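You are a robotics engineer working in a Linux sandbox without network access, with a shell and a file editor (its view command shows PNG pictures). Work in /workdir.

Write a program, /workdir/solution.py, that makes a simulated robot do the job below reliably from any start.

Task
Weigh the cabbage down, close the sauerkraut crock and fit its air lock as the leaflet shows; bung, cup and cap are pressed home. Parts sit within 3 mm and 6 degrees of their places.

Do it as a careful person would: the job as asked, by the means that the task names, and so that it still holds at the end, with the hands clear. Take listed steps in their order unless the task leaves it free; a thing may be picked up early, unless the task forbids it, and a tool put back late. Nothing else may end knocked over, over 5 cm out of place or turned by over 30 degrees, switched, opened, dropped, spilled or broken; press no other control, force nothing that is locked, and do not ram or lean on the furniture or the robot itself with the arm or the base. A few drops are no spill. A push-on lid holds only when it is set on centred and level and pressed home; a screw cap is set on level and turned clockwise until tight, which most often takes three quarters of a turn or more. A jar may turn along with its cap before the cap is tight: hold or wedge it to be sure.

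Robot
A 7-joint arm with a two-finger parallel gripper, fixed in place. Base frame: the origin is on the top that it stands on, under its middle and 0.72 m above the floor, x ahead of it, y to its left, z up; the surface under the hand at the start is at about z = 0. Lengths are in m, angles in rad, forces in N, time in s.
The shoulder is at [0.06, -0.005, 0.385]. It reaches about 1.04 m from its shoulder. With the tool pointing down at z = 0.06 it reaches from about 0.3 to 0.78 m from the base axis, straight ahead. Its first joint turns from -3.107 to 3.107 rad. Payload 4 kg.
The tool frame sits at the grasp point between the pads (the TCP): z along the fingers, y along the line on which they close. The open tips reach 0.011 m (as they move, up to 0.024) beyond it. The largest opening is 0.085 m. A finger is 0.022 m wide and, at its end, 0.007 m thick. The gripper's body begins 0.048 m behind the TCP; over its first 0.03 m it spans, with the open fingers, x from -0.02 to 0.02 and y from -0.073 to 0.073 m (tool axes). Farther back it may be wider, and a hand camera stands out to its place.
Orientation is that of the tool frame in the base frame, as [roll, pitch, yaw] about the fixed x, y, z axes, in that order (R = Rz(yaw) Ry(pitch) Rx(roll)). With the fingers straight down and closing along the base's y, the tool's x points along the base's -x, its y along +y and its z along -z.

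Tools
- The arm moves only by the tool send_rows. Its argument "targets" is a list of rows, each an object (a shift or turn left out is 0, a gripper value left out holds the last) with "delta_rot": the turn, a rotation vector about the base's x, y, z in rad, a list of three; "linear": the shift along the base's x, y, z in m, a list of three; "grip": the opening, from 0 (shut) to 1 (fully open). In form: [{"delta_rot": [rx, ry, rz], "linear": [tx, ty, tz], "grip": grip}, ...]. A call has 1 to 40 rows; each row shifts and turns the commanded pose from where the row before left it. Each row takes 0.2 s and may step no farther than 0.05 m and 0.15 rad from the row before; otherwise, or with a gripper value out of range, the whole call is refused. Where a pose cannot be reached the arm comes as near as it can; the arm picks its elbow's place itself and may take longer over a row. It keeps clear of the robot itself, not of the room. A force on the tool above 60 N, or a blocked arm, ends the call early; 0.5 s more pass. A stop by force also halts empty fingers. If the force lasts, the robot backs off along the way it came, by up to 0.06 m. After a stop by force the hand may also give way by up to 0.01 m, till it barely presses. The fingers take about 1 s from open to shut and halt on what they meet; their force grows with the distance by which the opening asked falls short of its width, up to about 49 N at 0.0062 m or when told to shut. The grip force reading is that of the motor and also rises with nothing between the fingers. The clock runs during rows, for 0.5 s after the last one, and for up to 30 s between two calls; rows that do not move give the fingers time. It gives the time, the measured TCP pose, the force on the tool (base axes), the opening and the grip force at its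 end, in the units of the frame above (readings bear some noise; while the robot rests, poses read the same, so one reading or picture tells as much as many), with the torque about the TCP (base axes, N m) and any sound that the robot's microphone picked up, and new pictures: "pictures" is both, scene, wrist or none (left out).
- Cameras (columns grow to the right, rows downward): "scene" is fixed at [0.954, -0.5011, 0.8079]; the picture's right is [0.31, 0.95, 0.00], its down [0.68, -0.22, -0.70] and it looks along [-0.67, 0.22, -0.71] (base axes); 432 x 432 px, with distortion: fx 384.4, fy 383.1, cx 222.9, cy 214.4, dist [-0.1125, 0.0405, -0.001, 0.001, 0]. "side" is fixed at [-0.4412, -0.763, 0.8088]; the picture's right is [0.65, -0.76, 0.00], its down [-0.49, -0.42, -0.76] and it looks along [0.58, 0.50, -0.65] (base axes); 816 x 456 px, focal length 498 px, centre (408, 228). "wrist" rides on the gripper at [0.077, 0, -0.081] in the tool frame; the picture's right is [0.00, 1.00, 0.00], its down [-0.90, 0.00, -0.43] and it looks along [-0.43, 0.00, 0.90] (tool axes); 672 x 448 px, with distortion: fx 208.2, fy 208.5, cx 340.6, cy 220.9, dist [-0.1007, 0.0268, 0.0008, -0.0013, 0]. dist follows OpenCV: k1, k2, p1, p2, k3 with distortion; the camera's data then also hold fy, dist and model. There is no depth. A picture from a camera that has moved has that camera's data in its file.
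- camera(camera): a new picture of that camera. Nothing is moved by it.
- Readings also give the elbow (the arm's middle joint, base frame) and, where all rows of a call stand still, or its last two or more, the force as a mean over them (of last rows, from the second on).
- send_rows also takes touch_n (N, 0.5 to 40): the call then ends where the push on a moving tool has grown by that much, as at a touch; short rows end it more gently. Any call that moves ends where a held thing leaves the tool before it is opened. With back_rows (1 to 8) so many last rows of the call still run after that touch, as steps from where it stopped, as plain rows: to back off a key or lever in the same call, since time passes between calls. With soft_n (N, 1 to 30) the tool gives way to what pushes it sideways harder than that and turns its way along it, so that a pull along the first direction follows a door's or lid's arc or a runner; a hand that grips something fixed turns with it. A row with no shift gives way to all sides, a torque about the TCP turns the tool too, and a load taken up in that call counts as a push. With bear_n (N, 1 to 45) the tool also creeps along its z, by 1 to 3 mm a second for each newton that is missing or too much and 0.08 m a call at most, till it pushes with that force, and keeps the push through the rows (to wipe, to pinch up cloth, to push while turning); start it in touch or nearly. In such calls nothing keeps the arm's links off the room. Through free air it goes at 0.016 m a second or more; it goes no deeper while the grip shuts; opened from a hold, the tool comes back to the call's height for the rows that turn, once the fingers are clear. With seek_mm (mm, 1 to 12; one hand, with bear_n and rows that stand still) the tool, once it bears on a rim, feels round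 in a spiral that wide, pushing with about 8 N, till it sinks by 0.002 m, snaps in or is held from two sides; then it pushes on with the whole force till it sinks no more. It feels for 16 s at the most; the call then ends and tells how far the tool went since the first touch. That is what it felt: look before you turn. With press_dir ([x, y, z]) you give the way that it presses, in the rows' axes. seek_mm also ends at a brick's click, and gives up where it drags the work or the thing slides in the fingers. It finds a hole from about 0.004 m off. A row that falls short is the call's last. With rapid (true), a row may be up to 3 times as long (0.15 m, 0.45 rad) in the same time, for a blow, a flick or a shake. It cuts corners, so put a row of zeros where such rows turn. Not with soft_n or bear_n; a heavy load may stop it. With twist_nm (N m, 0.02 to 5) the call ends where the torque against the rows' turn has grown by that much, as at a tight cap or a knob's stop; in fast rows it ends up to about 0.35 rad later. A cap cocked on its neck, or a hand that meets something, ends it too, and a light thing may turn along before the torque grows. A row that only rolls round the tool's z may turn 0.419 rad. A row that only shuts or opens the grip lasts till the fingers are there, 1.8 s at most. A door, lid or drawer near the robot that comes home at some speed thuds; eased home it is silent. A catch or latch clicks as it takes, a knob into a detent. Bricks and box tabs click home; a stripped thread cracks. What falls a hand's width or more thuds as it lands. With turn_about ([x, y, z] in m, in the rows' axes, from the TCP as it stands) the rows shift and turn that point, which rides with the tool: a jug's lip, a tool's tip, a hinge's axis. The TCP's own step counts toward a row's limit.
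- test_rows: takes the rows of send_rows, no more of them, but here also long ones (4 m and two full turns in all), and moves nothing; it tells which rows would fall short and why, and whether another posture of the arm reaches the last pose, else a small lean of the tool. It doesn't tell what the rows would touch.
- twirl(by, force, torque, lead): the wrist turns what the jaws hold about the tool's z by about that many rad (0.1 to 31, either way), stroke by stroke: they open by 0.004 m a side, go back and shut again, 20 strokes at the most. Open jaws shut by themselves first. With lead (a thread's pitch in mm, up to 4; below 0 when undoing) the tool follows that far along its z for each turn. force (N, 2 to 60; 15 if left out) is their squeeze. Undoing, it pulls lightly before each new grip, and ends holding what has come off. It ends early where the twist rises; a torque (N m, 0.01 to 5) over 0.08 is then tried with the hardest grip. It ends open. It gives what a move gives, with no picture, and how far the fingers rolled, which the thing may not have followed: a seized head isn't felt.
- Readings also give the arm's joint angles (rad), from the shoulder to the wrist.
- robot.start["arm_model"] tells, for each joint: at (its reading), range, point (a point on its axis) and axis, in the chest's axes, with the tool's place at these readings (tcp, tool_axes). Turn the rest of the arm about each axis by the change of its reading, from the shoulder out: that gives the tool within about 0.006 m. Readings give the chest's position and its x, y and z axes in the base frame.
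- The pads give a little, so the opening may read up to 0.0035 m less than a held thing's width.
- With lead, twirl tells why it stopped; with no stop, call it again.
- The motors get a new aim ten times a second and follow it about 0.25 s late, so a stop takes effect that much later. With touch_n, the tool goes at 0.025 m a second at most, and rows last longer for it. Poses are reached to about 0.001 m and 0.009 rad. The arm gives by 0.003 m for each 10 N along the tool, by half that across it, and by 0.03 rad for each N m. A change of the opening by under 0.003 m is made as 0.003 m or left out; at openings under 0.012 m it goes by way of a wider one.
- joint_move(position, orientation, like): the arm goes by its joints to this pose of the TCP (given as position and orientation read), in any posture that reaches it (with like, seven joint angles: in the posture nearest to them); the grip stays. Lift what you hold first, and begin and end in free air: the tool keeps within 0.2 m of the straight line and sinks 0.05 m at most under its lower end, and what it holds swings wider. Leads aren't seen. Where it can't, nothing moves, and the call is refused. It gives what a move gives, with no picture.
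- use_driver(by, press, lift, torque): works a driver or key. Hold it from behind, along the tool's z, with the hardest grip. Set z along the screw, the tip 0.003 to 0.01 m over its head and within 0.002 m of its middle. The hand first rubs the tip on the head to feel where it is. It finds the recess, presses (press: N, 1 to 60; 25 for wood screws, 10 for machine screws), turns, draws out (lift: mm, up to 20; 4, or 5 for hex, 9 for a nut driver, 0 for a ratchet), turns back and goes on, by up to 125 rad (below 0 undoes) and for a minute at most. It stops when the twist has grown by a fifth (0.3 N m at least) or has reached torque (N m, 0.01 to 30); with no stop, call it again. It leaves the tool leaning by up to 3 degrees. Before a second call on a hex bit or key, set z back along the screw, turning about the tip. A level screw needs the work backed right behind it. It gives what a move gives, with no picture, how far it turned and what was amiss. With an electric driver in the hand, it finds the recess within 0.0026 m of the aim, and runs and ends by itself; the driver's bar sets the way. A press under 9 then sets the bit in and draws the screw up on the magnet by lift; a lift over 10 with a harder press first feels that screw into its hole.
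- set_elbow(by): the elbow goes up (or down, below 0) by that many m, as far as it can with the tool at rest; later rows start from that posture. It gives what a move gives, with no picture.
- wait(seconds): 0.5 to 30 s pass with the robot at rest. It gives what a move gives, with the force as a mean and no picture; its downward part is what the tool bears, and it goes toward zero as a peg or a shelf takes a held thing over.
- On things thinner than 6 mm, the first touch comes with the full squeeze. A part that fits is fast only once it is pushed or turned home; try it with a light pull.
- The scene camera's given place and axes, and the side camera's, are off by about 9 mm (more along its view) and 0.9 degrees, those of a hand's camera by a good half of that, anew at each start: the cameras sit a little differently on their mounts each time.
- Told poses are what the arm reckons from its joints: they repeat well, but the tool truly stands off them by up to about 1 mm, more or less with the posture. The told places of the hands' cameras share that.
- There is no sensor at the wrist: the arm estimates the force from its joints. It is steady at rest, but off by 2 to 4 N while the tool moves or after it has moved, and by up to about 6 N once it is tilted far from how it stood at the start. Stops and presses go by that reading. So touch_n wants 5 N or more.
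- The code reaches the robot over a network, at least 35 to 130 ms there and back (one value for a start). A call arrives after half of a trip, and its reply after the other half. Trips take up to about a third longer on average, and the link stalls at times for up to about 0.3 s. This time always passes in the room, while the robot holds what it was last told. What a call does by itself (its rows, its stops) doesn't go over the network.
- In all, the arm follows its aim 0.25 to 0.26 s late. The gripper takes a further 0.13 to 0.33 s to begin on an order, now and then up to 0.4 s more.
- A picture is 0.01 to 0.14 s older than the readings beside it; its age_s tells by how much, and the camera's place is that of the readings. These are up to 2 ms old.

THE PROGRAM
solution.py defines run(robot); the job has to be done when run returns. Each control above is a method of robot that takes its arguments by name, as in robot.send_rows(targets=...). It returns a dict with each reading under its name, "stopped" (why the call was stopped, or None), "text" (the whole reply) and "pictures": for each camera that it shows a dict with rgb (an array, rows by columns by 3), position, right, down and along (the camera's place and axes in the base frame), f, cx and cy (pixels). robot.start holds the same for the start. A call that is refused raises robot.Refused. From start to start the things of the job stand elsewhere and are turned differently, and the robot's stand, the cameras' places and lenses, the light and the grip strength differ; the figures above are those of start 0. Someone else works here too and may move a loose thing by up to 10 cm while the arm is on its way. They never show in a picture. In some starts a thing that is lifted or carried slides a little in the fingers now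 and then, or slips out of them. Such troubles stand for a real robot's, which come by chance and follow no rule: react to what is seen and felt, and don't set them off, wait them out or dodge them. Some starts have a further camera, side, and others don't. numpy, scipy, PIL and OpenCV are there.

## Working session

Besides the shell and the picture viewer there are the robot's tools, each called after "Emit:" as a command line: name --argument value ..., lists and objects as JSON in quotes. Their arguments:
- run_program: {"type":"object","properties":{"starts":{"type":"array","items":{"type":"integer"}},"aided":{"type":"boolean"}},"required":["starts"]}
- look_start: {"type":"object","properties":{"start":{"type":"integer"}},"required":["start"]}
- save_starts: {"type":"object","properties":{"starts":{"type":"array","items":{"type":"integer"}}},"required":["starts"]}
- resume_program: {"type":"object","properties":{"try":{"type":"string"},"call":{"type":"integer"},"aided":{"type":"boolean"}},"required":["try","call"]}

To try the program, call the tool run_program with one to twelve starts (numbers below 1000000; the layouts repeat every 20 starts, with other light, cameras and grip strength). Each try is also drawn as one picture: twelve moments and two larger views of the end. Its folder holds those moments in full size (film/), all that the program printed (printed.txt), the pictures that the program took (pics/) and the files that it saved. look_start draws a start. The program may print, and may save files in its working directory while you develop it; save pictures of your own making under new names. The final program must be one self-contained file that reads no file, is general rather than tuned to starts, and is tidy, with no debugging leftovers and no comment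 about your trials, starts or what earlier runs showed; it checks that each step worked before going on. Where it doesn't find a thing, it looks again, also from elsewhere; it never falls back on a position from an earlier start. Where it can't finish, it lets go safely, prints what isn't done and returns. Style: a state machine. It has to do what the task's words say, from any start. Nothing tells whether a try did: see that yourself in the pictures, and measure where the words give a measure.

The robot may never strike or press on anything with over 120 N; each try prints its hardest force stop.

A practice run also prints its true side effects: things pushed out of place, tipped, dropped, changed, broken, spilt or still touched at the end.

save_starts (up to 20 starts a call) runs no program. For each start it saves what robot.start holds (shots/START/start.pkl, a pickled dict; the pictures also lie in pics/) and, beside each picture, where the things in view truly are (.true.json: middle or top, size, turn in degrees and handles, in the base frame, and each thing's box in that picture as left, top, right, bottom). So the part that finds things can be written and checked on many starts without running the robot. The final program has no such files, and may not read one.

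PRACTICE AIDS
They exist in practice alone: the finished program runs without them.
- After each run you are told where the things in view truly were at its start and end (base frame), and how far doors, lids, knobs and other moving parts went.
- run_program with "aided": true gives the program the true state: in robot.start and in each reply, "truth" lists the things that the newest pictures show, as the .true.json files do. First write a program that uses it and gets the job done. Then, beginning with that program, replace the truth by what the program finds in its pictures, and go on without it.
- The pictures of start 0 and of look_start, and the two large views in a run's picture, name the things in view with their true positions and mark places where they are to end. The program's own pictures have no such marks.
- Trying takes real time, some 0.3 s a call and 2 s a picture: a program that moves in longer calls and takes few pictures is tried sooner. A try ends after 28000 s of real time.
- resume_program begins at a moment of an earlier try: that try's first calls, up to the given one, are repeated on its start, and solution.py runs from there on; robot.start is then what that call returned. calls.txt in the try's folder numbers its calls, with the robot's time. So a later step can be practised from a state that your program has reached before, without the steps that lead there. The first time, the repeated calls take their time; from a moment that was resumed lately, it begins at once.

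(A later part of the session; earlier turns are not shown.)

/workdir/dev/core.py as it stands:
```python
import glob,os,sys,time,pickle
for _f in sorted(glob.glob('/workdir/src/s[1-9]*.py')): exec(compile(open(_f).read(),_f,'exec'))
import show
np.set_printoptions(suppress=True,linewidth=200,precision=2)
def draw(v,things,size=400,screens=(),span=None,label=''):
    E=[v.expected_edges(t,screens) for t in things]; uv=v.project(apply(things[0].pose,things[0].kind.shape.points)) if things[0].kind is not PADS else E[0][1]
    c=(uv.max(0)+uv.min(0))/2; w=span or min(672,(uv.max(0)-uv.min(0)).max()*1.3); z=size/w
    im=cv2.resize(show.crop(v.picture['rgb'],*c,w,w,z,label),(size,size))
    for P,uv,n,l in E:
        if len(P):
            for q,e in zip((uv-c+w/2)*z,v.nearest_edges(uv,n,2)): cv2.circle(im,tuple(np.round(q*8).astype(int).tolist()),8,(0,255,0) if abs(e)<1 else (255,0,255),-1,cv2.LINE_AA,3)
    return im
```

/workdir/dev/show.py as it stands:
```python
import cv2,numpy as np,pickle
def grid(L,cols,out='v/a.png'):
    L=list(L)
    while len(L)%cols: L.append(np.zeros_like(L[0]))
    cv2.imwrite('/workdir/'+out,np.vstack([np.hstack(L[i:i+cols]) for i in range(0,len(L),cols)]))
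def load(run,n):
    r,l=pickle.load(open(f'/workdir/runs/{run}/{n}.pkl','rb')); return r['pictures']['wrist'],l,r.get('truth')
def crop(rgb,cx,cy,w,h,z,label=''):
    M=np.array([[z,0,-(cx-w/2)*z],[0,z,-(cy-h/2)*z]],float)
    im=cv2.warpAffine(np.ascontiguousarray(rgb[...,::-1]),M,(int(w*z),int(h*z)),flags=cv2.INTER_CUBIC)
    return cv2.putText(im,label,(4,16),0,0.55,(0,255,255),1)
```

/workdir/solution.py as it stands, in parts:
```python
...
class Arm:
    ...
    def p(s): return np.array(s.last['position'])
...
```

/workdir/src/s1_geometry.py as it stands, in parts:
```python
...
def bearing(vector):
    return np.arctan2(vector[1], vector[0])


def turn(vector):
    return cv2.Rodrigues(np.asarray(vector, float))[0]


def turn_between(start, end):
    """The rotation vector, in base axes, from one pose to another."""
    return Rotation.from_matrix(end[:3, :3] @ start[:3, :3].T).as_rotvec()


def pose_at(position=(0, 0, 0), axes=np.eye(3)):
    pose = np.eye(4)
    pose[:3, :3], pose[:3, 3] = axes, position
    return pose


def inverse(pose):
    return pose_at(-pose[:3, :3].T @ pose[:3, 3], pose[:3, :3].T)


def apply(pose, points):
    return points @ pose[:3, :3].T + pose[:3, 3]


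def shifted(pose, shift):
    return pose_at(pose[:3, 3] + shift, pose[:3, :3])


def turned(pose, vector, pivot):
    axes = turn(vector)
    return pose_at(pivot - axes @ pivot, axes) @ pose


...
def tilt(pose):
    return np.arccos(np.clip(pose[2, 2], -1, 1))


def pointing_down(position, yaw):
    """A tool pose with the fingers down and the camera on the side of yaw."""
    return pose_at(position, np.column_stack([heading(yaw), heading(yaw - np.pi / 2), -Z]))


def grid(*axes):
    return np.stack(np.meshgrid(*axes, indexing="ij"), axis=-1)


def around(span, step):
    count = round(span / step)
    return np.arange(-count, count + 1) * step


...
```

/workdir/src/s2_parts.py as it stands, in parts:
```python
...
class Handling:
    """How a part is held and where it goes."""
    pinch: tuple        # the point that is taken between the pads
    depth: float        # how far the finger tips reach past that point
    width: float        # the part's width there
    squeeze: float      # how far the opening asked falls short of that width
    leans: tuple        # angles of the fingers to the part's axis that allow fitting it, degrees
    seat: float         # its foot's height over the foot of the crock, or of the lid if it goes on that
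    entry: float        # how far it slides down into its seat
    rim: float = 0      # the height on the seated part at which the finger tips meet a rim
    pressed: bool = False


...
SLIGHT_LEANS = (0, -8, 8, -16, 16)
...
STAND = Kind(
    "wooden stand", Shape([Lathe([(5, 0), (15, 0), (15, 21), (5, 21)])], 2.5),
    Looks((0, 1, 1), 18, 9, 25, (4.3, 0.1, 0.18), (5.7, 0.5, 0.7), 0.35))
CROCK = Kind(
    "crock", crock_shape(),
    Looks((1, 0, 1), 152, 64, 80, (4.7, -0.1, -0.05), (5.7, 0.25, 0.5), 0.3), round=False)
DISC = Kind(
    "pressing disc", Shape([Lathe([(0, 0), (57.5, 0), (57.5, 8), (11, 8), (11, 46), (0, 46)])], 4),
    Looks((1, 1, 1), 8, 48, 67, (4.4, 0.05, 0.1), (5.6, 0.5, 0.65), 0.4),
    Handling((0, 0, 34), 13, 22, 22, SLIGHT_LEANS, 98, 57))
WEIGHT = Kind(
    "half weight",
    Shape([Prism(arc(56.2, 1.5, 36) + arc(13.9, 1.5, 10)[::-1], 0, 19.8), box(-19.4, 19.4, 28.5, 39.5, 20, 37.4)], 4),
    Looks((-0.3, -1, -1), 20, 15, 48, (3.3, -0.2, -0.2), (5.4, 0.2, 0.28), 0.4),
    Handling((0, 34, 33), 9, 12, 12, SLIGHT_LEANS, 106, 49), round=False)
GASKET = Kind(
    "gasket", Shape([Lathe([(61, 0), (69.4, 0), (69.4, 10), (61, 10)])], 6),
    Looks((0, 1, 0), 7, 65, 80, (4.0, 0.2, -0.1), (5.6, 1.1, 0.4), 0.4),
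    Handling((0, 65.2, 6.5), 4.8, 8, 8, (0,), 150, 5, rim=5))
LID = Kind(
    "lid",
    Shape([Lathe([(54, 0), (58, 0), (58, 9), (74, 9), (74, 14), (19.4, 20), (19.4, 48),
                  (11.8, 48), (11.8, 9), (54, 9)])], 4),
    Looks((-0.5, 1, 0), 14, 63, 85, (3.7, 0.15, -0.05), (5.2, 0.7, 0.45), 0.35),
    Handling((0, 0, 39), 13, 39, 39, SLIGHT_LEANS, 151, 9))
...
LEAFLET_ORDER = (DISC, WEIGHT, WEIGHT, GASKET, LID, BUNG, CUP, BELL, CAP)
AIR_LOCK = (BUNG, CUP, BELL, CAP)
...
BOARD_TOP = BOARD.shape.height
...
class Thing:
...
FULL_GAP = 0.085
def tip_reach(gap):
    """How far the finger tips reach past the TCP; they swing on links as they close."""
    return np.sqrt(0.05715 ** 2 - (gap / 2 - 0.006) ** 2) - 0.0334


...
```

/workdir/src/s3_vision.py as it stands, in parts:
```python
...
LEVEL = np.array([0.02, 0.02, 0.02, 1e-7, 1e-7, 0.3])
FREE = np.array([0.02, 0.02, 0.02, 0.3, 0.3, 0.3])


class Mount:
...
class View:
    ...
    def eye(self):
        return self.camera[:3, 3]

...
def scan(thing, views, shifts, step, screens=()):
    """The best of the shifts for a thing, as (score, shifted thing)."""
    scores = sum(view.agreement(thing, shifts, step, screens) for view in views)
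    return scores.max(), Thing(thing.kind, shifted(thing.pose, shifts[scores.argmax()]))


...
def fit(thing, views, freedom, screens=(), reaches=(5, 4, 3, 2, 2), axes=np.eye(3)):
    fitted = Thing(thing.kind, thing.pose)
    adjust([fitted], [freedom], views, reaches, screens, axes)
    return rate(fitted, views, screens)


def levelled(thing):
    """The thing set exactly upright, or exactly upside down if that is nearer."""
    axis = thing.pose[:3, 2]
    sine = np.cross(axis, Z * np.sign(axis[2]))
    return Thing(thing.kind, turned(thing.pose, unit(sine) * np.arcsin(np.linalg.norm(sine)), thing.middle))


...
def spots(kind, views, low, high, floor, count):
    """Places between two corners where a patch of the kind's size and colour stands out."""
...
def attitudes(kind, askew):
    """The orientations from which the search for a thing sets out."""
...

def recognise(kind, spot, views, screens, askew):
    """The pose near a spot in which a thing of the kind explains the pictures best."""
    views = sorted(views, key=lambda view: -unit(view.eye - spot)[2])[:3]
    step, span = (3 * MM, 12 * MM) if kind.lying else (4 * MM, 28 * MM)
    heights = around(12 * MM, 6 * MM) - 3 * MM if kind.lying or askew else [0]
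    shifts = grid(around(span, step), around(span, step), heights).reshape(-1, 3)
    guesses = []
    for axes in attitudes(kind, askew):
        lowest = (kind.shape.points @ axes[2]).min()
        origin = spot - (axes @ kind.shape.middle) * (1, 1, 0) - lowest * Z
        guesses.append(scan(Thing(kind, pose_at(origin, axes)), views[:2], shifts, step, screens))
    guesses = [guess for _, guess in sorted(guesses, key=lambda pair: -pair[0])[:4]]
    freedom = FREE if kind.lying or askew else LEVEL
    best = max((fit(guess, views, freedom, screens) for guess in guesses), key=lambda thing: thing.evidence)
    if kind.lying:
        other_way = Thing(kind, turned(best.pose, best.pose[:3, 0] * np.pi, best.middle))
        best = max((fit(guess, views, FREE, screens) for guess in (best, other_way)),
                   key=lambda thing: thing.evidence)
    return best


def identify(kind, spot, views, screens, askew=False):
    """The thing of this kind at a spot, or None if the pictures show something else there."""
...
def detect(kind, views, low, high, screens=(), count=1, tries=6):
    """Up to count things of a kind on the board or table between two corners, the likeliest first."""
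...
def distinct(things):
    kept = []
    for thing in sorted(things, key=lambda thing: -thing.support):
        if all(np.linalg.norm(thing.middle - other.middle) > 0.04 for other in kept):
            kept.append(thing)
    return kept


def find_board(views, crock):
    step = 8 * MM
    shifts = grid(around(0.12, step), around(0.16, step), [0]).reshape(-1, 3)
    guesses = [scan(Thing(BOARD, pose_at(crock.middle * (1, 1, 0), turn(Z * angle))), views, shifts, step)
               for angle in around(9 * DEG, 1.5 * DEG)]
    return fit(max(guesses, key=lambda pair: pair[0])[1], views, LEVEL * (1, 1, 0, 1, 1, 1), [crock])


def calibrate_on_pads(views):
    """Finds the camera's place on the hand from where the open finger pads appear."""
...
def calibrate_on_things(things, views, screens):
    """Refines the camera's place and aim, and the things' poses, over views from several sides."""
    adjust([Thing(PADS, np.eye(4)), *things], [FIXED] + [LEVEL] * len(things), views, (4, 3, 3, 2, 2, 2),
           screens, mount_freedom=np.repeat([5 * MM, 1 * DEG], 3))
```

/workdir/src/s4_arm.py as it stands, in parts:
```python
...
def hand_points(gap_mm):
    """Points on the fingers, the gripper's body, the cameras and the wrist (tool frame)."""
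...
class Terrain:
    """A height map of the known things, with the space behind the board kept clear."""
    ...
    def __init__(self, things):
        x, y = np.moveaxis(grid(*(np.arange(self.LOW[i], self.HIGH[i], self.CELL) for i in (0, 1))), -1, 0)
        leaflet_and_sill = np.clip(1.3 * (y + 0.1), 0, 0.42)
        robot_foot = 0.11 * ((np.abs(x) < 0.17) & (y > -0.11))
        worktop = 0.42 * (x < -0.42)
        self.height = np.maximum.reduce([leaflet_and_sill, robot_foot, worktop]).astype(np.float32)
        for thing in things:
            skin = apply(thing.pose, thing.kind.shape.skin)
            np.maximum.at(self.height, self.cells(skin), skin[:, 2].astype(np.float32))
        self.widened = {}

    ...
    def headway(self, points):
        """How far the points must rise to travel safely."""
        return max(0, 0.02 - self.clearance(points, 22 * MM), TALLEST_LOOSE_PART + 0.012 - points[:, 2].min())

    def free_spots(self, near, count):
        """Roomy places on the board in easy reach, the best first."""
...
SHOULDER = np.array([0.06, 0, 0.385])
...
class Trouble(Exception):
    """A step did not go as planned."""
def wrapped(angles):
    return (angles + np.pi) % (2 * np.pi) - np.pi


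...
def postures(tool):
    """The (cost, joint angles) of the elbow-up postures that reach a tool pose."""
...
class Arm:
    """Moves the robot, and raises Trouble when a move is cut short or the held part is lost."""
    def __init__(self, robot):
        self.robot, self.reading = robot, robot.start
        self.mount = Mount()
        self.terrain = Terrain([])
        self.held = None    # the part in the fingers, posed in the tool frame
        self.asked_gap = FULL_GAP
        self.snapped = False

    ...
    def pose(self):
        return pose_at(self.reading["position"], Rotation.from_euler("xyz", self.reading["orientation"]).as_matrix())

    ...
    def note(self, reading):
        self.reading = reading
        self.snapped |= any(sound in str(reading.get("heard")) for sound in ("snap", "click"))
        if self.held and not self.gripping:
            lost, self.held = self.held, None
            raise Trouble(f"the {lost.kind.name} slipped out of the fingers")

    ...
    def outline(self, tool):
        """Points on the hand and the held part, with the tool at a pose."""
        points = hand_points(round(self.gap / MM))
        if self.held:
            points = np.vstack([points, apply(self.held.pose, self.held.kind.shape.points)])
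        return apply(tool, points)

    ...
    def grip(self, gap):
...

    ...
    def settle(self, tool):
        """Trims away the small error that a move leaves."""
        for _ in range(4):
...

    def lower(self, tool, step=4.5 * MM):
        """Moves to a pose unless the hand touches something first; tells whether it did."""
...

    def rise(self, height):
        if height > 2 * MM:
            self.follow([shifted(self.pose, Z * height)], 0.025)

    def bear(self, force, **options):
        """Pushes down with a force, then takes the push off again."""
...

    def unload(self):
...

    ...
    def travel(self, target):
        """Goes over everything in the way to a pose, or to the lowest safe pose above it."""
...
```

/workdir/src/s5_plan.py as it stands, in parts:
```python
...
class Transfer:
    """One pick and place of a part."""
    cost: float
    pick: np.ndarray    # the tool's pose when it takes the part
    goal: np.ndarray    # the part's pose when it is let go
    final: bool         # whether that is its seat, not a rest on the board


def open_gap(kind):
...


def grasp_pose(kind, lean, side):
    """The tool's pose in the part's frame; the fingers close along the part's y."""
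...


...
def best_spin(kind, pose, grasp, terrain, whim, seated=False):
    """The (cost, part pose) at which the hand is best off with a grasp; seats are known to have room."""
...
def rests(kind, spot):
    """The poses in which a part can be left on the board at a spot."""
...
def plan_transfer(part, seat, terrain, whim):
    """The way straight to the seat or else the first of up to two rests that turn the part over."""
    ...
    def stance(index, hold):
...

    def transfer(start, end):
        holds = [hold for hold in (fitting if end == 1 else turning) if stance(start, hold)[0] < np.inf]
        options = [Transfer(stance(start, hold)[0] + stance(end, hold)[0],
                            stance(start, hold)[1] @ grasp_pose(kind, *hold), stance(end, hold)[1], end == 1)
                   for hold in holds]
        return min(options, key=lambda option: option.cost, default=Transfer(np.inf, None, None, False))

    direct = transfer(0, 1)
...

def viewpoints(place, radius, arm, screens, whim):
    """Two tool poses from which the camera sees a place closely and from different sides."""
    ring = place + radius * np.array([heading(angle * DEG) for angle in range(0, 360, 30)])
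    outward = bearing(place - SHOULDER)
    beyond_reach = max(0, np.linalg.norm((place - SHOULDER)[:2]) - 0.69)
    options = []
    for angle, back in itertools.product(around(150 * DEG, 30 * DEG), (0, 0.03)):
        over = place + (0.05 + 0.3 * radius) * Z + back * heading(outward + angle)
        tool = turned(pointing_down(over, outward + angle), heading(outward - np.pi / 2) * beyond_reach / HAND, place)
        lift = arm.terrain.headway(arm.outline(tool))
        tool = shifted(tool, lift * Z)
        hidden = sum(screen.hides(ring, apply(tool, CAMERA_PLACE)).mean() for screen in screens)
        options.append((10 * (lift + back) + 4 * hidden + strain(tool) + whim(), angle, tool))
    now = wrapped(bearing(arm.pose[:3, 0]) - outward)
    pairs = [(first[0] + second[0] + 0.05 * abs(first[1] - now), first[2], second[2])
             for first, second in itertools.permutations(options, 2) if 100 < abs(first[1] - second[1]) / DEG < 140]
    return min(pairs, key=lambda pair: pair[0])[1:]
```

```bash
cd /workdir && cat > src/s0_head.py <<'EOF'
"""Closes a sauerkraut crock and fits its air lock, part by part in the leaflet's order.

Each part is found by fitting its shape to the wrist camera's pictures, turned over on the
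board if need be, lowered into its seat by touch, pressed home if it is a push fit, and
inspected before the next one is begun.
"""
EOF
python3 - <<'EOF'
import re
def sub(path, old, new, count=1):
    s=open(path).read(); assert old in s, (path, old); open(path,'w').write(s.replace(old,new,count))
sub('src/s3_vision.py','''def recognise(kind, spot''','''def standing_at(kind, spot, axes):
    """The pose of a thing that rests on a spot in the given orientation."""
    lowest = (kind.shape.points @ axes[2]).min()
    return pose_at(spot - (axes @ kind.shape.middle) * (1, 1, 0) - lowest * Z, axes)


def recognise(kind, spot''')
sub('src/s3_vision.py','''    guesses = []
    for axes in attitudes(kind, askew):
        lowest = (kind.shape.points @ axes[2]).min()
        origin = spot - (axes @ kind.shape.middle) * (1, 1, 0) - lowest * Z
        guesses.append(scan(Thing(kind, pose_at(origin, axes)), views[:2], shifts, step, screens))
''','''    guesses = [scan(Thing(kind, standing_at(kind, spot, axes)), views[:2], shifts, step, screens)
               for axes in attitudes(kind, askew)]
''')
sub('src/s4_arm.py','robot_foot = 0.11 * ((np.abs(x) < 0.17) & (y > -0.11))','robot_foot = 0.11 * ((np.abs(x) < 0.17) & (y > -0.14))')
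sub('src/s5_plan.py','''    cost: float
    pick: np.ndarray    # the tool's pose when it takes the part
    goal: np.ndarray    # the part's pose when it is let go
    final: bool         # whether that is its seat, not a rest on the board
''','''    cost: float
    grasp: np.ndarray = None    # the tool's pose in the part's frame
    start: np.ndarray = None    # the part's pose when it is taken
    goal: np.ndarray = None     # and when it is let go
    final: bool = False         # whether that is its seat, not a rest on the board
''')
sub('src/s5_plan.py','''        options = [Transfer(stance(start, hold)[0] + stance(end, hold)[0],
                            stance(start, hold)[1] @ grasp_pose(kind, *hold), stance(end, hold)[1], end == 1)
                   for hold in holds]
        return min(options, key=lambda option: option.cost, default=Transfer(np.inf, None, None, False))
''','''        options = [Transfer(stance(start, hold)[0] + stance(end, hold)[0], grasp_pose(kind, *hold),
                            stance(start, hold)[1], stance(end, hold)[1], end == 1) for hold in holds]
        return min(options, key=lambda option: option.cost, default=Transfer(np.inf))
''')
sub('src/s5_plan.py','''def viewpoints(''','''def plan_rest(held, near, terrain, whim):
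    """The way to put a held part down on the board."""
    grasp = inverse(held.pose)
    for spot in terrain.free_spots(near, 3):
        cost, goal = min((best_spin(held.kind, rest, grasp, terrain, whim) for rest in rests(held.kind, spot)),
                         key=lambda pair: pair[0])
        if cost < np.inf:
            return Transfer(cost, grasp, goal=goal)
    raise Trouble(f"there is no room to put the {held.kind.name} down")


def viewpoints(''')
EOF
cat > src/s6_job.py <<'EOF'
# --------------------------------------------------------------------------
# The job, as a state machine
# --------------------------------------------------------------------------

WORK_AREA = np.array([-0.38, -0.54]), np.array([0.76, -0.07])
SWEEPS = (  # x of each stop, y, z, the side of the camera
    ((0.55, 0.33, 0.1, -0.13), -0.31, 0.34, -90 * DEG),
    ((0.6, 0.42, 0.26, 0.03, -0.18), -0.28, 0.27, -70 * DEG),
    ((0.55, 0.38, 0.2, 0.0, -0.15), -0.36, 0.3, -115 * DEG))
IN_FINGERS = np.array([3 * MM, 0.3 * MM, 3 * MM, 0.3 * DEG, 5 * DEG, 0.3 * DEG])
MOST_STEPS = 90     # for each part


class State(Enum):
    SURVEY = auto()
    LOCATE = auto()
    GRASP = auto()
    CARRY = auto()
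    SET_DOWN = auto()
    INSERT = auto()
    PRESS = auto()
    INSPECT = auto()
    RECOVER = auto()
    LEAVE = auto()
    END = auto()


def sideways(first, second):
    return np.linalg.norm((first - second)[:2])


def top_of(*things):
    return max(apply(thing.pose, thing.kind.shape.points)[:, 2].max() for thing in things)


def sits_at(thing, seat):
    """Whether a part is well within the allowed distance and angle of its seat."""
    miss = thing.middle - apply(seat, thing.kind.shape.middle)
    angle = tilt(thing.pose) if thing.kind.round else np.linalg.norm(turn_between(seat, thing.pose))
    return np.linalg.norm(miss[:2]) < 2.6 * MM and abs(miss[2]) < 2.6 * MM and angle < 4 * DEG


class Job:
    """Each state's method does one step, checks it and returns the next state."""

    def __init__(self, robot):
        self.arm = Arm(robot)
        self.crock = self.board = None
        self.overview = []  # the pictures of the latest sweep
        self.loose = []     # things seen on the board or table
        self.fitted = []    # parts in their seats, in the leaflet's order
        self.leads = []     # places at which to look for the next part
        self.part = self.transfer = None
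        self.sweeps = self.steps = self.setbacks = 0
        self.chance = np.random.default_rng(0)

    def run(self):
        state = State.SURVEY
        while state is not State.END:
            self.steps += 1
            state = self.step(state if self.steps < MOST_STEPS else State.LEAVE)
        missing = [kind.name for kind in LEAFLET_ORDER[len(self.fitted):]]
        print("Not done: " + ", ".join(missing) if missing else "The crock is closed and its air lock is fitted.")

    def step(self, state):
        try:
            return getattr(self, state.name.lower())()
        except (Trouble, self.arm.robot.Refused) as trouble:
            print(f"{state.name.lower()}: {trouble}")
            self.setbacks += 1
            return State.END if state is State.LEAVE else State.RECOVER

    # ---- what the states share

    @property
    def kind(self):
        return LEAFLET_ORDER[len(self.fitted)]

    def whim(self):
        """A little noise on the planner's costs, so that a retry goes about it differently."""
        return self.chance.uniform(0, 0.3 * min(self.setbacks, 4))

    def fitted_part(self, kind):
        return next((thing for thing in self.fitted if thing.kind is kind), None)

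    def map_terrain(self, *further):
        things = [self.board, self.crock, *self.loose, *self.fitted, *further]
        self.arm.terrain = Terrain([thing for thing in things if thing])

    def seat(self, index):
        """The pose in which the leaflet's part of this index belongs."""
        kind = LEAFLET_ORDER[index]
        base = self.fitted_part(LID) if kind in AIR_LOCK else self.crock
        axes = self.crock.pose[:3, :3]
        if kind is WEIGHT:
            first = self.fitted_part(WEIGHT)
            side = first.pose[:3, 1] * (1 if index == LEAFLET_ORDER.index(WEIGHT) else -1) if first else Y
            axes = axes if axes[:, 1] @ side > 0 else turn(Z * np.pi) @ axes
        return pose_at(base.pose[:3, 3] + kind.handling.seat * MM * Z, axes)

    def look_from(self, tools):
        views = []
        for tool in tools:
            self.arm.travel(tool)
            views.append(self.arm.look())
        return views

    def look_at_crock(self, angles, top):
        place = self.crock.pose[:3, 3] * (1, 1, 0) + max(0.235, top + 0.04) * Z
        outward = bearing(place - SHOULDER)
        if wrapped(bearing(self.arm.pose[:3, 0]) - outward) > 0:
            angles = angles[::-1]
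        return self.look_from(pointing_down(place, outward + angle * DEG) for angle in angles)

    def tool_at_goal(self):
        return self.transfer.goal @ inverse(self.arm.held.pose)

    def clear_hand(self):
        """Lifts the empty hand straight up, out of everything, and opens it."""
        arm = self.arm
        arm.rise(arm.terrain.headway(np.vstack([arm.outline(arm.pose), apply(arm.pose, hand_points(85))])))
        arm.grip(FULL_GAP)

    def let_go(self):
        """Opens the fingers a little, notes where the part was left and clears the hand."""
        arm, handling = self.arm, self.kind.handling
        self.part = Thing(self.kind, arm.pose @ arm.held.pose)
        self.leads = [self.part.middle]
        self.map_terrain(self.part)
        arm.grip(max(arm.gap, handling.width * MM) + handling.release * MM)
        self.clear_hand()

    # ---- finding things

    def survey(self):
        """Sweeps the camera over the table and notes where everything is."""
        stops, y, z, yaw = SWEEPS[self.sweeps % len(SWEEPS)]
        self.sweeps += 1
        if self.arm.pose[0, 3] < np.mean(stops):
            stops = stops[::-1]
        self.arm.grip(FULL_GAP)
        self.overview = self.look_from(pointing_down((x, y, z), yaw) for x in stops)
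        if self.board:
            self.follow_crock(self.overview)
        else:
            self.first_bearings(self.overview)
        wanted = [*LEAFLET_ORDER[len(self.fitted):], STAND]
        self.loose = [thing for kind in dict.fromkeys(wanted)
                      for thing in detect(kind, self.overview, *WORK_AREA, [self.crock], wanted.count(kind))]
        self.map_terrain()
        self.gather_leads()
        if self.setbacks:
            self.leads.insert(1, self.crock.middle)
        return State.LOCATE

    def gather_leads(self):
        """Lists where the sweep showed the next part, and then where it showed something like it."""
        self.leads = [thing.middle for thing in self.loose if thing.kind is self.kind]
        guesses = spots(self.kind, self.overview, *WORK_AREA, BOARD_TOP, 3) + 0.015 * Z
        self.leads += [place for place in guesses if sideways(place, self.crock.middle) > 0.07
                       and all(sideways(place, lead) > 0.04 for lead in self.leads)]

    def first_bearings(self, views):
        """Finds crock and board, and calibrates the camera on the fingers and the large parts."""
        calibrate_on_pads(views)
        crocks = detect(CROCK, views, *WORK_AREA, tries=3)
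        if not crocks:
            raise Trouble("the crock is not in sight")
        self.crock = crocks[0]
        self.map_terrain()
        landmarks = [thing for kind in (LID, DISC, GASKET) for thing in detect(kind, views, *WORK_AREA, crocks)]
        close = self.look_at_crock((-120, 0, 120), 0)
        calibrate_on_things(crocks + landmarks, views + close, crocks)
        self.crock = recognise(CROCK, self.crock.pose[:3, 3], close, (), False)
        self.board = find_board(views, self.crock)

    def follow_crock(self, views):
        """Finds the crock again, with all that is in it, if it has been moved."""
        top = self.fitted_part(LID) or self.crock
        found = [identify(top.kind, spot, views, ()) for spot in spots(top.kind, views, *WORK_AREA, top.pose[2, 3], 4)]
        now = distinct([fit(top, views, LEVEL), *filter(None, found)])[0]
        if sideways(now.middle, top.middle) > 3 * MM:
            shift = (now.middle - top.middle) * (1, 1, 0)
            for thing in [self.crock, *self.fitted]:
                thing.pose = shifted(thing.pose, shift)
            self.map_terrain()
            self.measure_crock(self.look_at_crock((-60, 60), 0))

    def measure_crock(self, views, *further):
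        """Measures the lid afresh, or the crock while it has none."""
        top = self.fitted_part(LID) or self.crock
        screens = [thing for thing in [self.crock, *self.fitted, *further] if thing is not top]
        now = fit(top, views, LEVEL * (1, 1, 1, 1, 1, 0), screens)
        if now.support < 0.8 * top.kind.looks.support:
            raise Trouble(f"the {top.kind.name} is not where it was")
        top.pose = now.pose

    def locate(self):
        """Looks closely at the next lead, and measures the part if it is there."""
        if not self.leads:
            raise Trouble(f"the {self.kind.name} is not where it was looked for")
        kind, place = self.kind, self.leads.pop(0)
        if sideways(place, self.crock.middle) < 0.07:
            self.part = self.locate_on_crock()
            return State.GRASP if self.part else State.LOCATE
        place = place * (1, 1, 0) + min(place[2], 0.035) * Z
        views = self.look_from(viewpoints(place, kind.shape.radius, self.arm, [self.crock], self.whim))
        found = identify(kind, place * (1, 1, 0) + BOARD_TOP * Z, views, [self.crock])
        if not found or found.support < kind.looks.support + 0.2:
            nearby = detect(kind, views, place - 0.15, place + 0.15, [self.crock], tries=3)
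            found = next(iter(distinct([*filter(None, [found]), *nearby])), None)
        self.loose = [thing for thing in self.loose if thing.kind is not kind
                      or (kind is WEIGHT and sideways(thing.middle, place) > 0.03)]
        if not found:
            return State.LOCATE
        if sideways(found.middle, place) > 0.025:
            self.leads.insert(0, found.middle)
            return State.LOCATE
        if kind.lying and np.sin(tilt(found.pose)) < np.sin(7 * DEG):
            found = fit(levelled(found), views, LEVEL, [self.crock], (3, 2, 2))
        self.part = found
        return State.GRASP

    def locate_on_crock(self):
        """Looks for the part at any height in or on the crock."""
        kind, centre, top = self.kind, self.crock.middle, top_of(self.crock, *self.fitted)
        views = self.look_at_crock((-60, 60), top + kind.shape.height)
        floors = np.arange(min(self.seat(len(self.fitted))[2, 3], 0.175), top + 0.012, 0.02)
        found = [identify(kind, spot, views, [self.crock], askew=True) for floor in floors
                 for spot in spots(kind, views, centre - 0.08, centre + 0.08, floor, 1)]
        found = [thing for thing in filter(None, found)
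                 if all(np.linalg.norm(thing.middle - other.middle) > 0.012 for other in self.fitted
                        if other.kind is kind)]
        return next(iter(distinct(found)), None)

    # ---- moving parts

    def grasp(self):
        """Lowers the open fingers round the part, sees that it is still there, and grips it."""
        arm, part, handling = self.arm, self.part, self.kind.handling
        self.leads = [part.middle]
        self.map_terrain()
        self.transfer = plan_transfer(part, self.seat(len(self.fitted)), arm.terrain, self.whim)
        pick = self.transfer.start @ self.transfer.grasp
        self.map_terrain(part)
        arm.grip(open_gap(self.kind))
        arm.travel(pick)
        if arm.lower(pick) and arm.pose[2, 3] > pick[2, 3] + 2 * MM:
            raise Trouble(f"the fingers met something on their way down to the {self.kind.name}")
        arm.settle(pick)
        seen = fit(part, [arm.look()], LEVEL * 0.05, [self.crock], (3, 2, 2))
        if seen.support < 0.7 * self.kind.looks.support:
            raise Trouble(f"the {self.kind.name} is no longer between the fingers")
        arm.grip((handling.width - handling.squeeze) * MM)
        if not arm.gripping or not -6 < arm.gap / MM - handling.width < 7:
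            arm.grip(open_gap(self.kind))
            raise Trouble(f"the fingers did not close on the {self.kind.name}")
        off_plan = (inverse(arm.pose) @ pick)[:3, 3] * (1, 0, 1)
        arm.held = Thing(self.kind, shifted(inverse(self.transfer.grasp), off_plan))
        self.map_terrain()
        return State.CARRY

    def carry(self):
        """Carries the part to just over its goal and sees whether it has slid in the fingers."""
        arm = self.arm
        arm.travel(self.tool_at_goal())
        expected = Thing(self.kind, arm.pose @ arm.held.pose)
        seen = find_in_fingers(expected, arm.look())
        if seen.support < 0.7 * self.kind.looks.support and self.transfer.final:
            raise Trouble(f"the {self.kind.name} does not sit right in the fingers")
        if (np.linalg.norm(seen.middle - expected.middle) > 2 * MM
                or np.linalg.norm(turn_between(expected.pose, seen.pose)) > 3 * DEG):
            arm.held.pose = inverse(arm.pose) @ seen.pose
            arm.travel(self.tool_at_goal())
        return State.INSERT if self.transfer.final else State.SET_DOWN

    def set_down(self):
        """Rests the part on the board, to take a new hold of it."""
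        if not self.arm.land(self.tool_at_goal(), 20 * MM):
            raise Trouble(f"the {self.kind.name} did not meet the board")
        self.let_go()
        return State.LOCATE

    def insert(self):
        """Lowers the part into its seat, and feels for the opening if it lands on a rim."""
        arm, handling, home = self.arm, self.kind.handling, self.tool_at_goal()
        tips = apply(home, hand_points(round(arm.gap / MM)))[:, 2].min()
        end = shifted(home, max(0, self.transfer.goal[2, 3] + handling.rim * MM - tips) * Z)
        allowed = end[2, 3] + (7 if handling.pressed else 3) * MM
        entrance = shifted(home, (handling.entry + 5) * MM * Z)
        arm.snapped = False
        if arm.lower(entrance):
            raise Trouble(f"the {self.kind.name} met something above its seat")
        arm.settle(entrance)
        if not arm.land(end, 6 * MM):
            raise Trouble(f"the {self.kind.name} did not meet its seat")
        if arm.pose[2, 3] > allowed:
            arm.bear(10, seek_mm=4)
            arm.lower(shifted(arm.pose, (end[2, 3] - 6 * MM - arm.pose[2, 3]) * Z), 2 * MM)
        if arm.pose[2, 3] > allowed:
            raise Trouble(f"the {self.kind.name} does not go into its seat")
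        if handling.pressed and not arm.snapped:
            arm.bear(25)
        self.let_go()
        return State.PRESS if handling.pressed and not arm.snapped else State.INSPECT

    def press(self):
        """Presses on the part's top with the closed finger tips, harder and harder, until it snaps home."""
        arm = self.arm
        place = apply(self.part.pose, self.kind.shape.height * Z) + tip_reach(0) * Z
        tool = pointing_down(place, bearing(place - SHOULDER))
        arm.grip(0)
        arm.travel(tool)
        if not arm.land(tool, 8 * MM):
            raise Trouble(f"the finger tips did not meet the {self.kind.name}")
        for force in (25, 35, 45):
            arm.bear(force)
            if arm.snapped:
                self.clear_hand()
                return State.INSPECT
        raise Trouble(f"the {self.kind.name} did not snap home")

    def inspect(self):
        """Looks at the crock from two sides and checks that the part sits in its place."""
        kind, index = self.kind, len(self.fitted)
        views = self.look_at_crock((-60, 60), top_of(self.part))
        placed = Thing(kind, self.seat(index))
        if kind is not LID:
            self.measure_crock(views, placed)
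        screens = [self.crock, *self.fitted]
        self.part = max((fit(guess, views, FREE, screens) for guess in (placed, self.part)),
                        key=lambda thing: thing.evidence)
        if kind.handling.pressed:
            self.part = Thing(kind, self.seat(index))
        elif self.part.support < 0.7 * kind.looks.support:
            raise Trouble(f"the {kind.name} is not where it was put")
        elif not sits_at(self.part, self.seat(index)):
            print(f"inspect: the {kind.name} is off its place")
            self.setbacks += 1
            return State.GRASP
        self.fitted.append(levelled(self.part))
        self.map_terrain()
        self.steps = self.setbacks = 0
        if len(self.fitted) == len(LEAFLET_ORDER):
            return State.LEAVE
        self.gather_leads()
        return State.LOCATE

    # ---- when something has gone wrong, and at the end

    def recover(self):
        """Puts a held part back on the board, or clears the hand and looks for the part again."""
        arm = self.arm
        arm.unload()
        if arm.held:
            self.transfer = plan_rest(arm.held, arm.pose[:3, 3], arm.terrain, self.whim)
            return State.CARRY
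        if arm.lost:
            self.leads, arm.lost = [arm.lost.middle], None
        self.clear_hand()
        return State.LOCATE if self.leads else State.SURVEY

    def leave(self):
        """Puts down what is still held and takes the hand well clear."""
        arm = self.arm
        if arm.held:
            try:
                self.transfer = plan_rest(arm.held, arm.pose[:3, 3], arm.terrain, self.whim)
                arm.travel(self.tool_at_goal())
            finally:
                if arm.held:
                    arm.lower(shifted(arm.pose, -arm.pose[2, 3] * Z))
                    self.let_go()
        arm.unload()
        self.clear_hand()
        arm.rise(0.08)
        return State.END


def run(robot):
    Job(robot).run()
EOF
python3 - <<'EOF'
def sub(path, old, new, count=1):
    s=open('/workdir/'+path).read(); assert old in s, (path, old); open('/workdir/'+path,'w').write(s.replace(old,new,count))
sub('src/s6_job.py','IN_FINGERS = np.array([3 * MM, 0.3 * MM, 3 * MM, 0.3 * DEG, 5 * DEG, 0.3 * DEG])\n','')
sub('src/s3_vision.py','FREE = np.array([0.02, 0.02, 0.02, 0.3, 0.3, 0.3])\n','FREE = np.array([0.02, 0.02, 0.02, 0.3, 0.3, 0.3])\nIN_FINGERS = np.array([3 * MM, 0.3 * MM, 3 * MM, 0.3 * DEG, 5 * DEG, 0.3 * DEG])    # in tool axes\n')
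sub('src/s3_vision.py','def find_board(','''def find_in_fingers(expected, view):
    """The pose of a held part, which may have slid or turned between the pads."""
    axes, step = view.tool[:3, :3], 1.5 * MM
    shifts = grid(around(12 * MM, step), [0], around(12 * MM, step)).reshape(-1, 3) @ axes.T
    pinch = apply(expected.pose, np.array(expected.kind.handling.pinch) * MM)
    guesses = [scan(Thing(expected.kind, turned(expected.pose, axes[:, 1] * angle, pinch)), [view], shifts, step)
               for angle in around(24 * DEG, 4 * DEG)]
    unmoved = fit(expected, [view], IN_FINGERS, (), (3, 2, 2), axes)
    moved = fit(max(guesses, key=lambda pair: pair[0])[1], [view], IN_FINGERS, axes=axes)
    return moved if moved.support > unmoved.support + 0.08 else unmoved


def find_board(''')
sub('src/s2_parts.py','''    pressed: bool = False
''','''    release: float = 14     # how far the fingers may open beyond its width in the seat
    pressed: bool = False
''')
sub('src/s2_parts.py','Handling((0, 34, 33), 9, 12, 12, SLIGHT_LEANS, 106, 49)','Handling((0, 34, 33), 9, 12, 12, SLIGHT_LEANS, 106, 49, release=7)')
sub('src/s4_arm.py','''        self.asked_gap = FULL_GAP
        self.snapped''','''        self.lost = None    # a part that has slipped out, posed where that happened
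        self.asked_gap = FULL_GAP
        self.snapped''')
sub('src/s4_arm.py','''            lost, self.held = self.held, None
            raise Trouble(f"the {lost.kind.name} slipped out of the fingers")''','''            self.lost, self.held = Thing(self.held.kind, self.pose @ self.held.pose), None
            raise Trouble(f"the {self.lost.kind.name} slipped out of the fingers")''')
sub('src/s4_arm.py','''    def rise(self''','''    def land(self, tool, overshoot):
        """Lowers the hand, slowly at the last, to where it should touch; tells whether it touched."""
        above = shifted(tool, 5 * MM * Z)
        if self.pose[2, 3] > above[2, 3] + 2 * MM:
            if self.lower(above):
                return True
            self.settle(above)
        return self.lower(shifted(tool, -overshoot * Z), 2 * MM)

    def rise(self''')
EOF
cat > dev/wrap.py <<'EOF'


# ======== development wrapper: records replies and logs against the truth
import pickle as _pk, time as _tm, traceback as _tb, zlib as _zl
np.set_printoptions(suppress=True, linewidth=220, precision=1)
class _Rec:
    def __init__(s, robot):
        s.r = robot; s.start = robot.start; s.Refused = robot.Refused; s.n = 0; s.truth = robot.start.get('truth', [])
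        s.f = open('rec.pkl', 'wb'); s.log = open('log.txt', 'w'); s.dump('start', {}, robot.start)
    def dump(s, name, kw, r):
        if isinstance(r, dict):
            r = dict(r); r['pictures'] = {k: dict(p, rgb=cv2.imencode('.png', np.asarray(p['rgb']))[1]) for k, p in r['pictures'].items() if k == 'wrist'}
        _pk.dump((name, kw, r), s.f); s.f.flush()
    def P(s, *a): print(*a, file=s.log, flush=True)
    def __getattr__(s, name):
        def call(**kw):
            s.n += 1
            try: r = getattr(s.r, name)(**kw)
            except s.Refused as e:
                s.dump(name, kw, str(e)); s.P(f'  #{s.n} {name} REFUSED {e}'); raise
            s.dump(name, kw, r)
            if r['pictures']: s.truth = r.get('truth', [])
            T = kw.get('targets', []); d = sum((np.array(t.get('linear', [0, 0, 0.])) for t in T), np.zeros(3))
            o = {k: v for k, v in kw.items() if k not in ('targets', 'position', 'orientation', 'like', 'press_dir')}
            if T and 'grip' in T[0]: o['grip'] = round(T[0]['grip'] * 85, 1)
            x = {k[:50]: str(v)[:80] for k, v in r.items() if k not in s.start and k not in ('mean force', 'truth', 'taken') and 'joints allow' not in k and 'so far' not in k}
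            if 'position' in r:
                s.P(f"  #{s.n} t{r['time']:.0f} {name[:4]}{len(T)} {d*1e3} {o or ''} -> {np.array(r['position'])*1e3} F{np.array(r['wrist_force'])} g{r['finger_gap']*1e3:.1f}/{r['finger_force']:.0f}",
                    f"q{np.array(r['joint angles'])}" if np.abs(d).max() > 0.05 or name[0] == 'j' else '', (r['stopped'] or '')[11:90].replace('the force on the tool changed by as much as was asked; the commanded', 'TOUCH'), x or '')
            return r
        return call
def _err(th, truth):
    T = [t for t in truth if t['name'].split()[-1] == th.kind.name.split()[-1]]
    b = f"{th.kind.name.split()[-1]} {th.middle*1e3} T{tilt(th.pose)/DEG:.1f} y{bearing(th.pose[:3,0])/DEG:.1f} s{th.support:.2f} e{th.evidence:.0f}"
    if not T: return b
    t = min(T, key=lambda t: np.linalg.norm(t['centre'] - th.middle))
    return b + f" ERR {(th.middle-t['centre'])*1e3} T{t['tilt']} y{t['yaw']}"
def run(robot):
    R = _Rec(robot); job = Job(R); step = job.step; G = globals()
    def logged(state):
        t = _tm.process_time(); R.P(f'== {state.name} {LEAFLET_ORDER[min(8,len(job.fitted))].name}')
        nxt = step(state)
        if state is State.SURVEY and job.board:
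            R.P(' mount', job.arm.mount.error[:3, 3] * 1e3, turn_between(np.eye(4), job.arm.mount.error) * 1e3)
            for th in [job.crock, job.board] + job.loose: R.P(' survey', _err(th, [t for T in R.seen[-7:] for t in T]))
        if state is State.LOCATE and nxt is State.GRASP: R.P(' located', _err(job.part, R.truth))
        if state is State.GRASP and job.transfer:
            T = job.transfer; R.P(f' plan cost {T.cost:.2f} final {T.final} hold {180-tilt(T.grasp)/DEG:.0f} lean at goal {180-tilt(T.goal@T.grasp)/DEG:.0f}')
        if state is State.INSPECT: R.P(' inspected', _err(job.part, R.truth), '| base', _err(job.fitted_part(LID) or job.crock, R.truth))
        R.P(f' -> {nxt.name} cpu {_tm.process_time()-t:.1f}')
        return nxt
    job.step = logged; R.seen = []
    look = job.arm.look
    def look2():
        v = look(); v.n = R.n; v.truth = R.truth; R.seen.append(R.truth); return v
    job.arm.look = look2
    fif = G.setdefault('_fif', find_in_fingers)
    def fif2(expected, view, *a):
        s = fif(expected, view, *a); ax = view.tool[:3, :3]
        R.P(' inhand', _err(s, R.truth), '| moved', (s.middle - expected.middle) @ ax * 1e3, turn_between(expected.pose, s.pose) @ ax / DEG, '| plan', _err(expected, R.truth).split('ERR')[-1]); return s
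    G['find_in_fingers'] = fif2
    import builtins
    G['print'] = lambda *a, **k: builtins.print(*a, **k) if k else (builtins.print(*a), builtins.print('!!', *a, file=R.log, flush=True))
    G['JOB'] = job
    try: job.run()
    except Exception:
        R.P(_tb.format_exc()); raise
EOF
cat > mk.sh <<'EOF'
#!/bin/sh
cd /workdir
if [ "$1" = final ]; then cat src/s[0-9]*.py > solution.py; else cat src/s[0-9]*.py dev/wrap.py $1 > solution.py; fi
python3 -c "import ast;ast.parse(open('solution.py').read())" && wc -l solution.py
EOF
chmod +x mk.sh; ./mk.sh
cat > dev/t3.py <<'EOF'
from core import *
for f in sorted(glob.glob('../runs/004_start22/*.pkl'))[:40:3]:
    r,l=pickle.load(open(f,'rb')); T=pose_at(l['position'],Rotation.from_euler('xyz',l['orientation']).as_matrix())
    print(np.array(l['joint angles']),[(round(c,2),j) for c,j in postures(T)][:1])
EOF
cd dev && python3 t3.py
```

```text
1595 solution.py
[-0.42  1.12  0.23  0.95 -0.23  1.09  0.04] [(np.float64(0.0), array([-0.51,  1.12, -0.  ,  0.94,  0.  ,  1.08, -0.08]))]
[-0.35  1.22  0.62  0.98 -0.66  1.12 -1.67] [(np.float64(0.08), array([-0.59,  1.17, -0.  ,  0.96, -0.  ,  1.02, -2.  ]))]
[-0.79  0.95  0.21  1.52 -0.27  0.7   0.21] [(np.float64(0.0), array([-0.91,  0.95,  0.  ,  1.52,  0.  ,  0.68, -0.01]))]
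[-0.71  1.02  0.22  1.2  -0.24  0.95  0.24] [(np.float64(0.0), array([-0.82,  1.02, -0.  ,  1.19, -0.  ,  0.93,  0.08]))]
[-0.54  0.17  0.78  2.37 -0.2   0.66 -2.04] [(np.float64(0.1), array([-1.21,  0.15, -0.  ,  2.35, -0.01,  0.64, -2.29]))]
[-1.18  0.15  0.04  2.34 -0.02  0.66  2.33] [(np.float64(0.11), array([-1.22,  0.15,  0.  ,  2.34, -0.  ,  0.65,  2.31]))]
[-0.58  0.73 -0.01  2.36  0.23  0.05  0.78] [(np.float64(0.42), array([-0.56,  0.73,  0.  ,  2.36,  0.04,  0.05,  0.97]))]
[-1.14  0.84  0.24  1.87 -0.4   0.48  0.25] [(np.float64(0.0), array([-1.3 ,  0.83,  0.  ,  1.87,  0.  ,  0.44, -0.11]))]
[-0.71  0.8   0.1   1.97 -0.2   0.38  0.19] [(np.float64(0.0), array([-0.78,  0.8 ,  0.  ,  1.97,  0.  ,  0.38, -0.01]))]
[-0.49  1.    0.27  0.89 -0.24  1.27  0.12] [(np.float64(0.0), array([-0.59,  1.  ,  0.  ,  0.88, -0.  ,  1.26, -0.  ]))]
[-1.85  0.72  0.46  2.08 -0.68  0.49  0.52] [(np.float64(0.0), array([-2.18,  0.69,  0.  ,  2.06,  0.  ,  0.39, -0.13]))]
[-1.75  0.93  0.81  2.1  -1.19  0.68 -0.89] [(np.float64(0.08), array([-2.3 ,  0.77, -0.  ,  2.08,  0.  ,  0.28, -2.  ]))]
[-1.18  0.09  0.3   2.   -0.03  1.06 -0.08] [(np.float64(0.0), array([-1.44,  0.09,  0.  ,  1.99, -0.  ,  1.06, -0.12]))]
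[-1.93  0.86  0.5   1.71 -0.58  0.72  0.59] [(np.float64(0.0), array([-2.24,  0.82, -0.  ,  1.69,  0.  ,  0.63,  0.1 ]))]
```

```bash
cd /workdir && cat dev/truth.py; ls shots/0 shots/0/pics; cat > dev/t4.py <<'EOF'
from core import *
import json
KINDS={k.name.split()[-1]:k for k in (CROCK,BOARD,*LEAFLET_ORDER)}
def thing(t):
    k=KINDS.get(t['name'].split()[-1])
    if not k: return None
    R=turn(Z*t['yaw']*DEG)@turn(X*t['tilt']*DEG)
    c=np.array(t['centre'],float)
    if k is BOARD: c[2]=0.006
    return Thing(k,pose_at(c-R@k.shape.middle,R))
def layout(s):
    D={}
    for f in glob.glob(f'../shots/{s}/**/*.true.json',recursive=True):
        J=json.load(open(f)); J=J['things'] if isinstance(J,dict) else J
        for t in J: D[t['name'],tuple(t['centre'])]=t
    return [x for x in map(thing,D.values()) if x]
class R0: start=dict(position=[0.4,-0.2,0.4],orientation=[3.14,0,0],finger_gap=0.085)
if __name__=='__main__':
  for s in map(int,sys.argv[1:]):
    L=layout(s); j=Job(R0); j.crock=[t for t in L if t.kind is CROCK][0]; j.board=[t for t in L if t.kind is BOARD][0]
    j.loose=[t for t in L if t.kind.handling]+[Thing(STAND,pose_at(j.crock.pose[:3,3]+[0.345,-0.045,0]))]; out=[]
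    for i,k in enumerate(LEAFLET_ORDER):
        p=next((t for t in j.loose if t.kind is k),None); t0=time.time()
        if p:
            j.loose.remove(p); j.map_terrain()
            try:
                T=plan_transfer(p,j.seat(i),j.arm.terrain,j.whim); g=T.goal@T.grasp
                out.append(f"{k.name.split()[-1]} {T.cost:.1f}{'' if T.final else 'REST'} L{180-tilt(T.start@T.grasp)/DEG:.0f}"+(f"/{180-tilt(g)/DEG:.0f} az{bearing(-g[:3,2])/DEG:.0f} cam{g[2,0]:.0f}" if k is CUP or not T.final else '')+(f' {time.time()-t0:.0f}s' if time.time()-t0>2 else ''))
            except Trouble as e: out.append(k.name+' FAIL')
        j.fitted.append(Thing(k,j.seat(i)))
    print(s,' | '.join(out),flush=True)
EOF
cd dev; python3 t4.py $(seq 0 19)
```

```text
import json,glob
def truth(s):
    T={}
    for f in glob.glob(f'/workdir/shots/{s}/pics/*.true.json'):
        for t in json.load(open(f))['things']:
            T[(t['name'],tuple(t['centre']))]=t
    return [T[k] for k in sorted(T)]
shots/0:
pics
start.pkl

shots/0/pics:
000_scene.json
000_scene.png
000_scene.true.json
000_side.json
000_side.png
000_side.true.json
000_wrist.json
000_wrist.png
000_wrist.true.jsonTraceback (most recent call last):
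  File "/workdir/dev/t4.py", line 20, in <module>
    L=layout(s); j=Job(R0); j.crock=[t for t in L if t.kind is CROCK][0]; j.board=[t for t in L if t.kind is BOARD][0]
                                                                                  ~~~~~~~~~~~~~~~~~~~~~~~~~~~~~~~~~^^^
IndexError: list index out of range
```

```bash
cd /workdir/dev; sed -i 's/j.board=\[t for t in L if t.kind is BOARD\]\[0\]/j.board=Thing(BOARD,pose_at(j.crock.pose[:3,3]+[0,-0.075,-0.012]))/' t4.py; python3 t4.py $(seq 0 19)
```

```text
0 disc 0.0 L8 | weight 0.6 L16 | weight 0.1 L0 | gasket 0.0 L0 | lid 0.0 L0 | bung 0.0 L0 | cup 0.7 L6/80 az-149 cam1 | bell 0.0 L0 | cap 0.0 L0
1 disc 0.0 L8 | weight 0.2 L8 | weight 0.0 L0 | gasket 0.0 L0 | lid 0.0 L8 | bung 0.0 L8 | cup 0.7 L6/80 az17 cam1 | bell 0.1 L16 | cap 0.0 L0
2 disc 0.0 L0 | weight 0.2 L8 | weight 0.1 L0 | gasket 0.0 L0 | lid 0.0 L0 | bung 0.0 L0 | cup 1.2 L6/80 az-149 cam1 | bell 0.0REST L2/0 az90 cam0 | cap 0.0 L0
3 disc 0.0 L8 | weight 0.0 L8 | weight 0.0 L0 | gasket 0.0 L0 | lid 0.0 L8 | bung 0.0 L0 | cup 0.7 L6/80 az15 cam1 | bell 0.0 L0 | cap 0.0 L0
4 disc 0.0 L0 | weight 0.4 L8 | weight 0.1 L0 | gasket 0.0 L0 | lid 0.0 L8 | bung 0.0 L0 | cup 0.6 L4/80 az14 cam1 | bell 0.0 L0 | cap 0.1 L14
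5 disc 0.0 L8 | weight 0.3 L16 | weight 0.1 L0 | gasket 0.0 L0 | lid 0.0 L8 | bung 0.0 L0 | cup 0.6 L6/80 az-149 cam1 | bell 0.0 L0 | cap 0.0 L8
6 disc 0.0 L8 | weight 0.1 L8 | weight 0.1 L0 | gasket 0.0 L0 | lid 0.0 L8 | bung 0.0 L0 | cup 0.6 L6/80 az15 cam1 | bell 0.1 L16 | cap 0.0 L0
7 disc 0.1 L8 | weight 0.9 L16 | weight 0.1 L0 | gasket 0.0 L0 | lid 0.0 L8 | bung 0.9REST L29/40 az-0 cam-1 | cup 0.6 L6/80 az14 cam1 | bell 0.0 L0 | cap 0.0 L0
8 disc 0.0 L8 | weight 0.2REST L8/8 az-0 cam-0 | weight 0.0 L0 | gasket 0.0 L0 | lid 0.0 L8 | bung 0.0 L0 | cup 0.7 L6/80 az15 cam1 | bell 0.0 L0 | cap 0.0 L8
9 disc 0.0 L8 | half weight FAIL | weight 0.1 L0 | gasket 0.0 L0 | lid 0.0 L0 | bung 0.0 L0 | cup 0.7 L6/80 az-150 cam1 | bell 0.0 L0 | cap 0.0 L0
10 disc 0.0 L8 | weight 1.3 L16 | weight 0.1 L0 | gasket 0.0 L0 | lid 0.0 L8 | bung 0.0 L8 | cup 0.1REST L4/4 az45 cam-0 | bell 0.0 L0 | cap 0.0 L0
11 disc 0.0 L8 | weight 0.4 L8 | weight 0.1 L0 | gasket 0.0 L0 | lid 0.0 L0 | bung 0.0 L0 | cup 5.6 L14/100 az-150 cam1 | bell 0.0REST L2/0 az90 cam0 2s | cap 0.0 L0
12 disc 0.1 L8 | weight 0.2 L8 | weight 0.1 L0 | gasket 0.0 L0 | lid 0.0 L8 | bung 0.0 L0 | cup 0.6 L6/80 az14 cam1 | bell 0.0 L0 | cap 0.0 L0
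13 disc 0.0 L8 | weight 0.3 L16 | weight 0.0 L0 | gasket 0.0 L0 | lid 0.0 L0 | bung 0.0 L8 | cup 0.7 L6/80 az-149 cam1 | bell 0.0 L0 | cap 0.0 L0
14 disc 0.0 L8 | weight 0.2 L8 | weight 0.0 L0 | gasket 0.0 L0 | lid 0.0 L8 | bung 0.0 L0 | cup 0.7 L6/80 az16 cam1 | bell 0.0 L0 | cap 0.0 L0
15 disc 0.0 L8 | weight 0.1 L8 | weight 0.1 L0 | gasket 0.1 L0 | lid 0.0 L0 | bung 0.0 L0 | cup 0.7 L6/80 az-149 cam1 | bell 0.0 L0 | cap 0.0 L0
16 disc 0.0 L8 | weight 0.8 L16 | weight 0.1 L0 | gasket 0.0 L0 | lid 0.0 L8 | bung 0.0 L0 | cup 0.7 L6/80 az-151 cam1 | bell 0.0 L0 | cap 0.0 L0
17 disc 0.0 L8 | weight 0.1 L8 | weight 0.1 L0 | gasket 0.0 L0 | lid 0.0 L8 | bung FAIL | cup 0.6 L6/80 az13 cam1 | bell 0.0 L0 | cap 0.0 L0
18 disc 0.0 L8 | weight 0.1 L16 | weight 0.1 L0 | gasket 0.0 L0 | lid 0.0 L0 | bung 0.0 L8 | cup 0.7 L6/80 az-149 cam1 | bell 0.0 L0 | cap 0.0 L0
19 disc 0.0 L8 | weight 0.1 L0 | weight 0.1 L0 | gasket 0.0 L0 | lid 0.0 L8 | bung 0.0 L0 | air lock cup FAIL | bell 0.0 L0 | cap 0.0 L0
```

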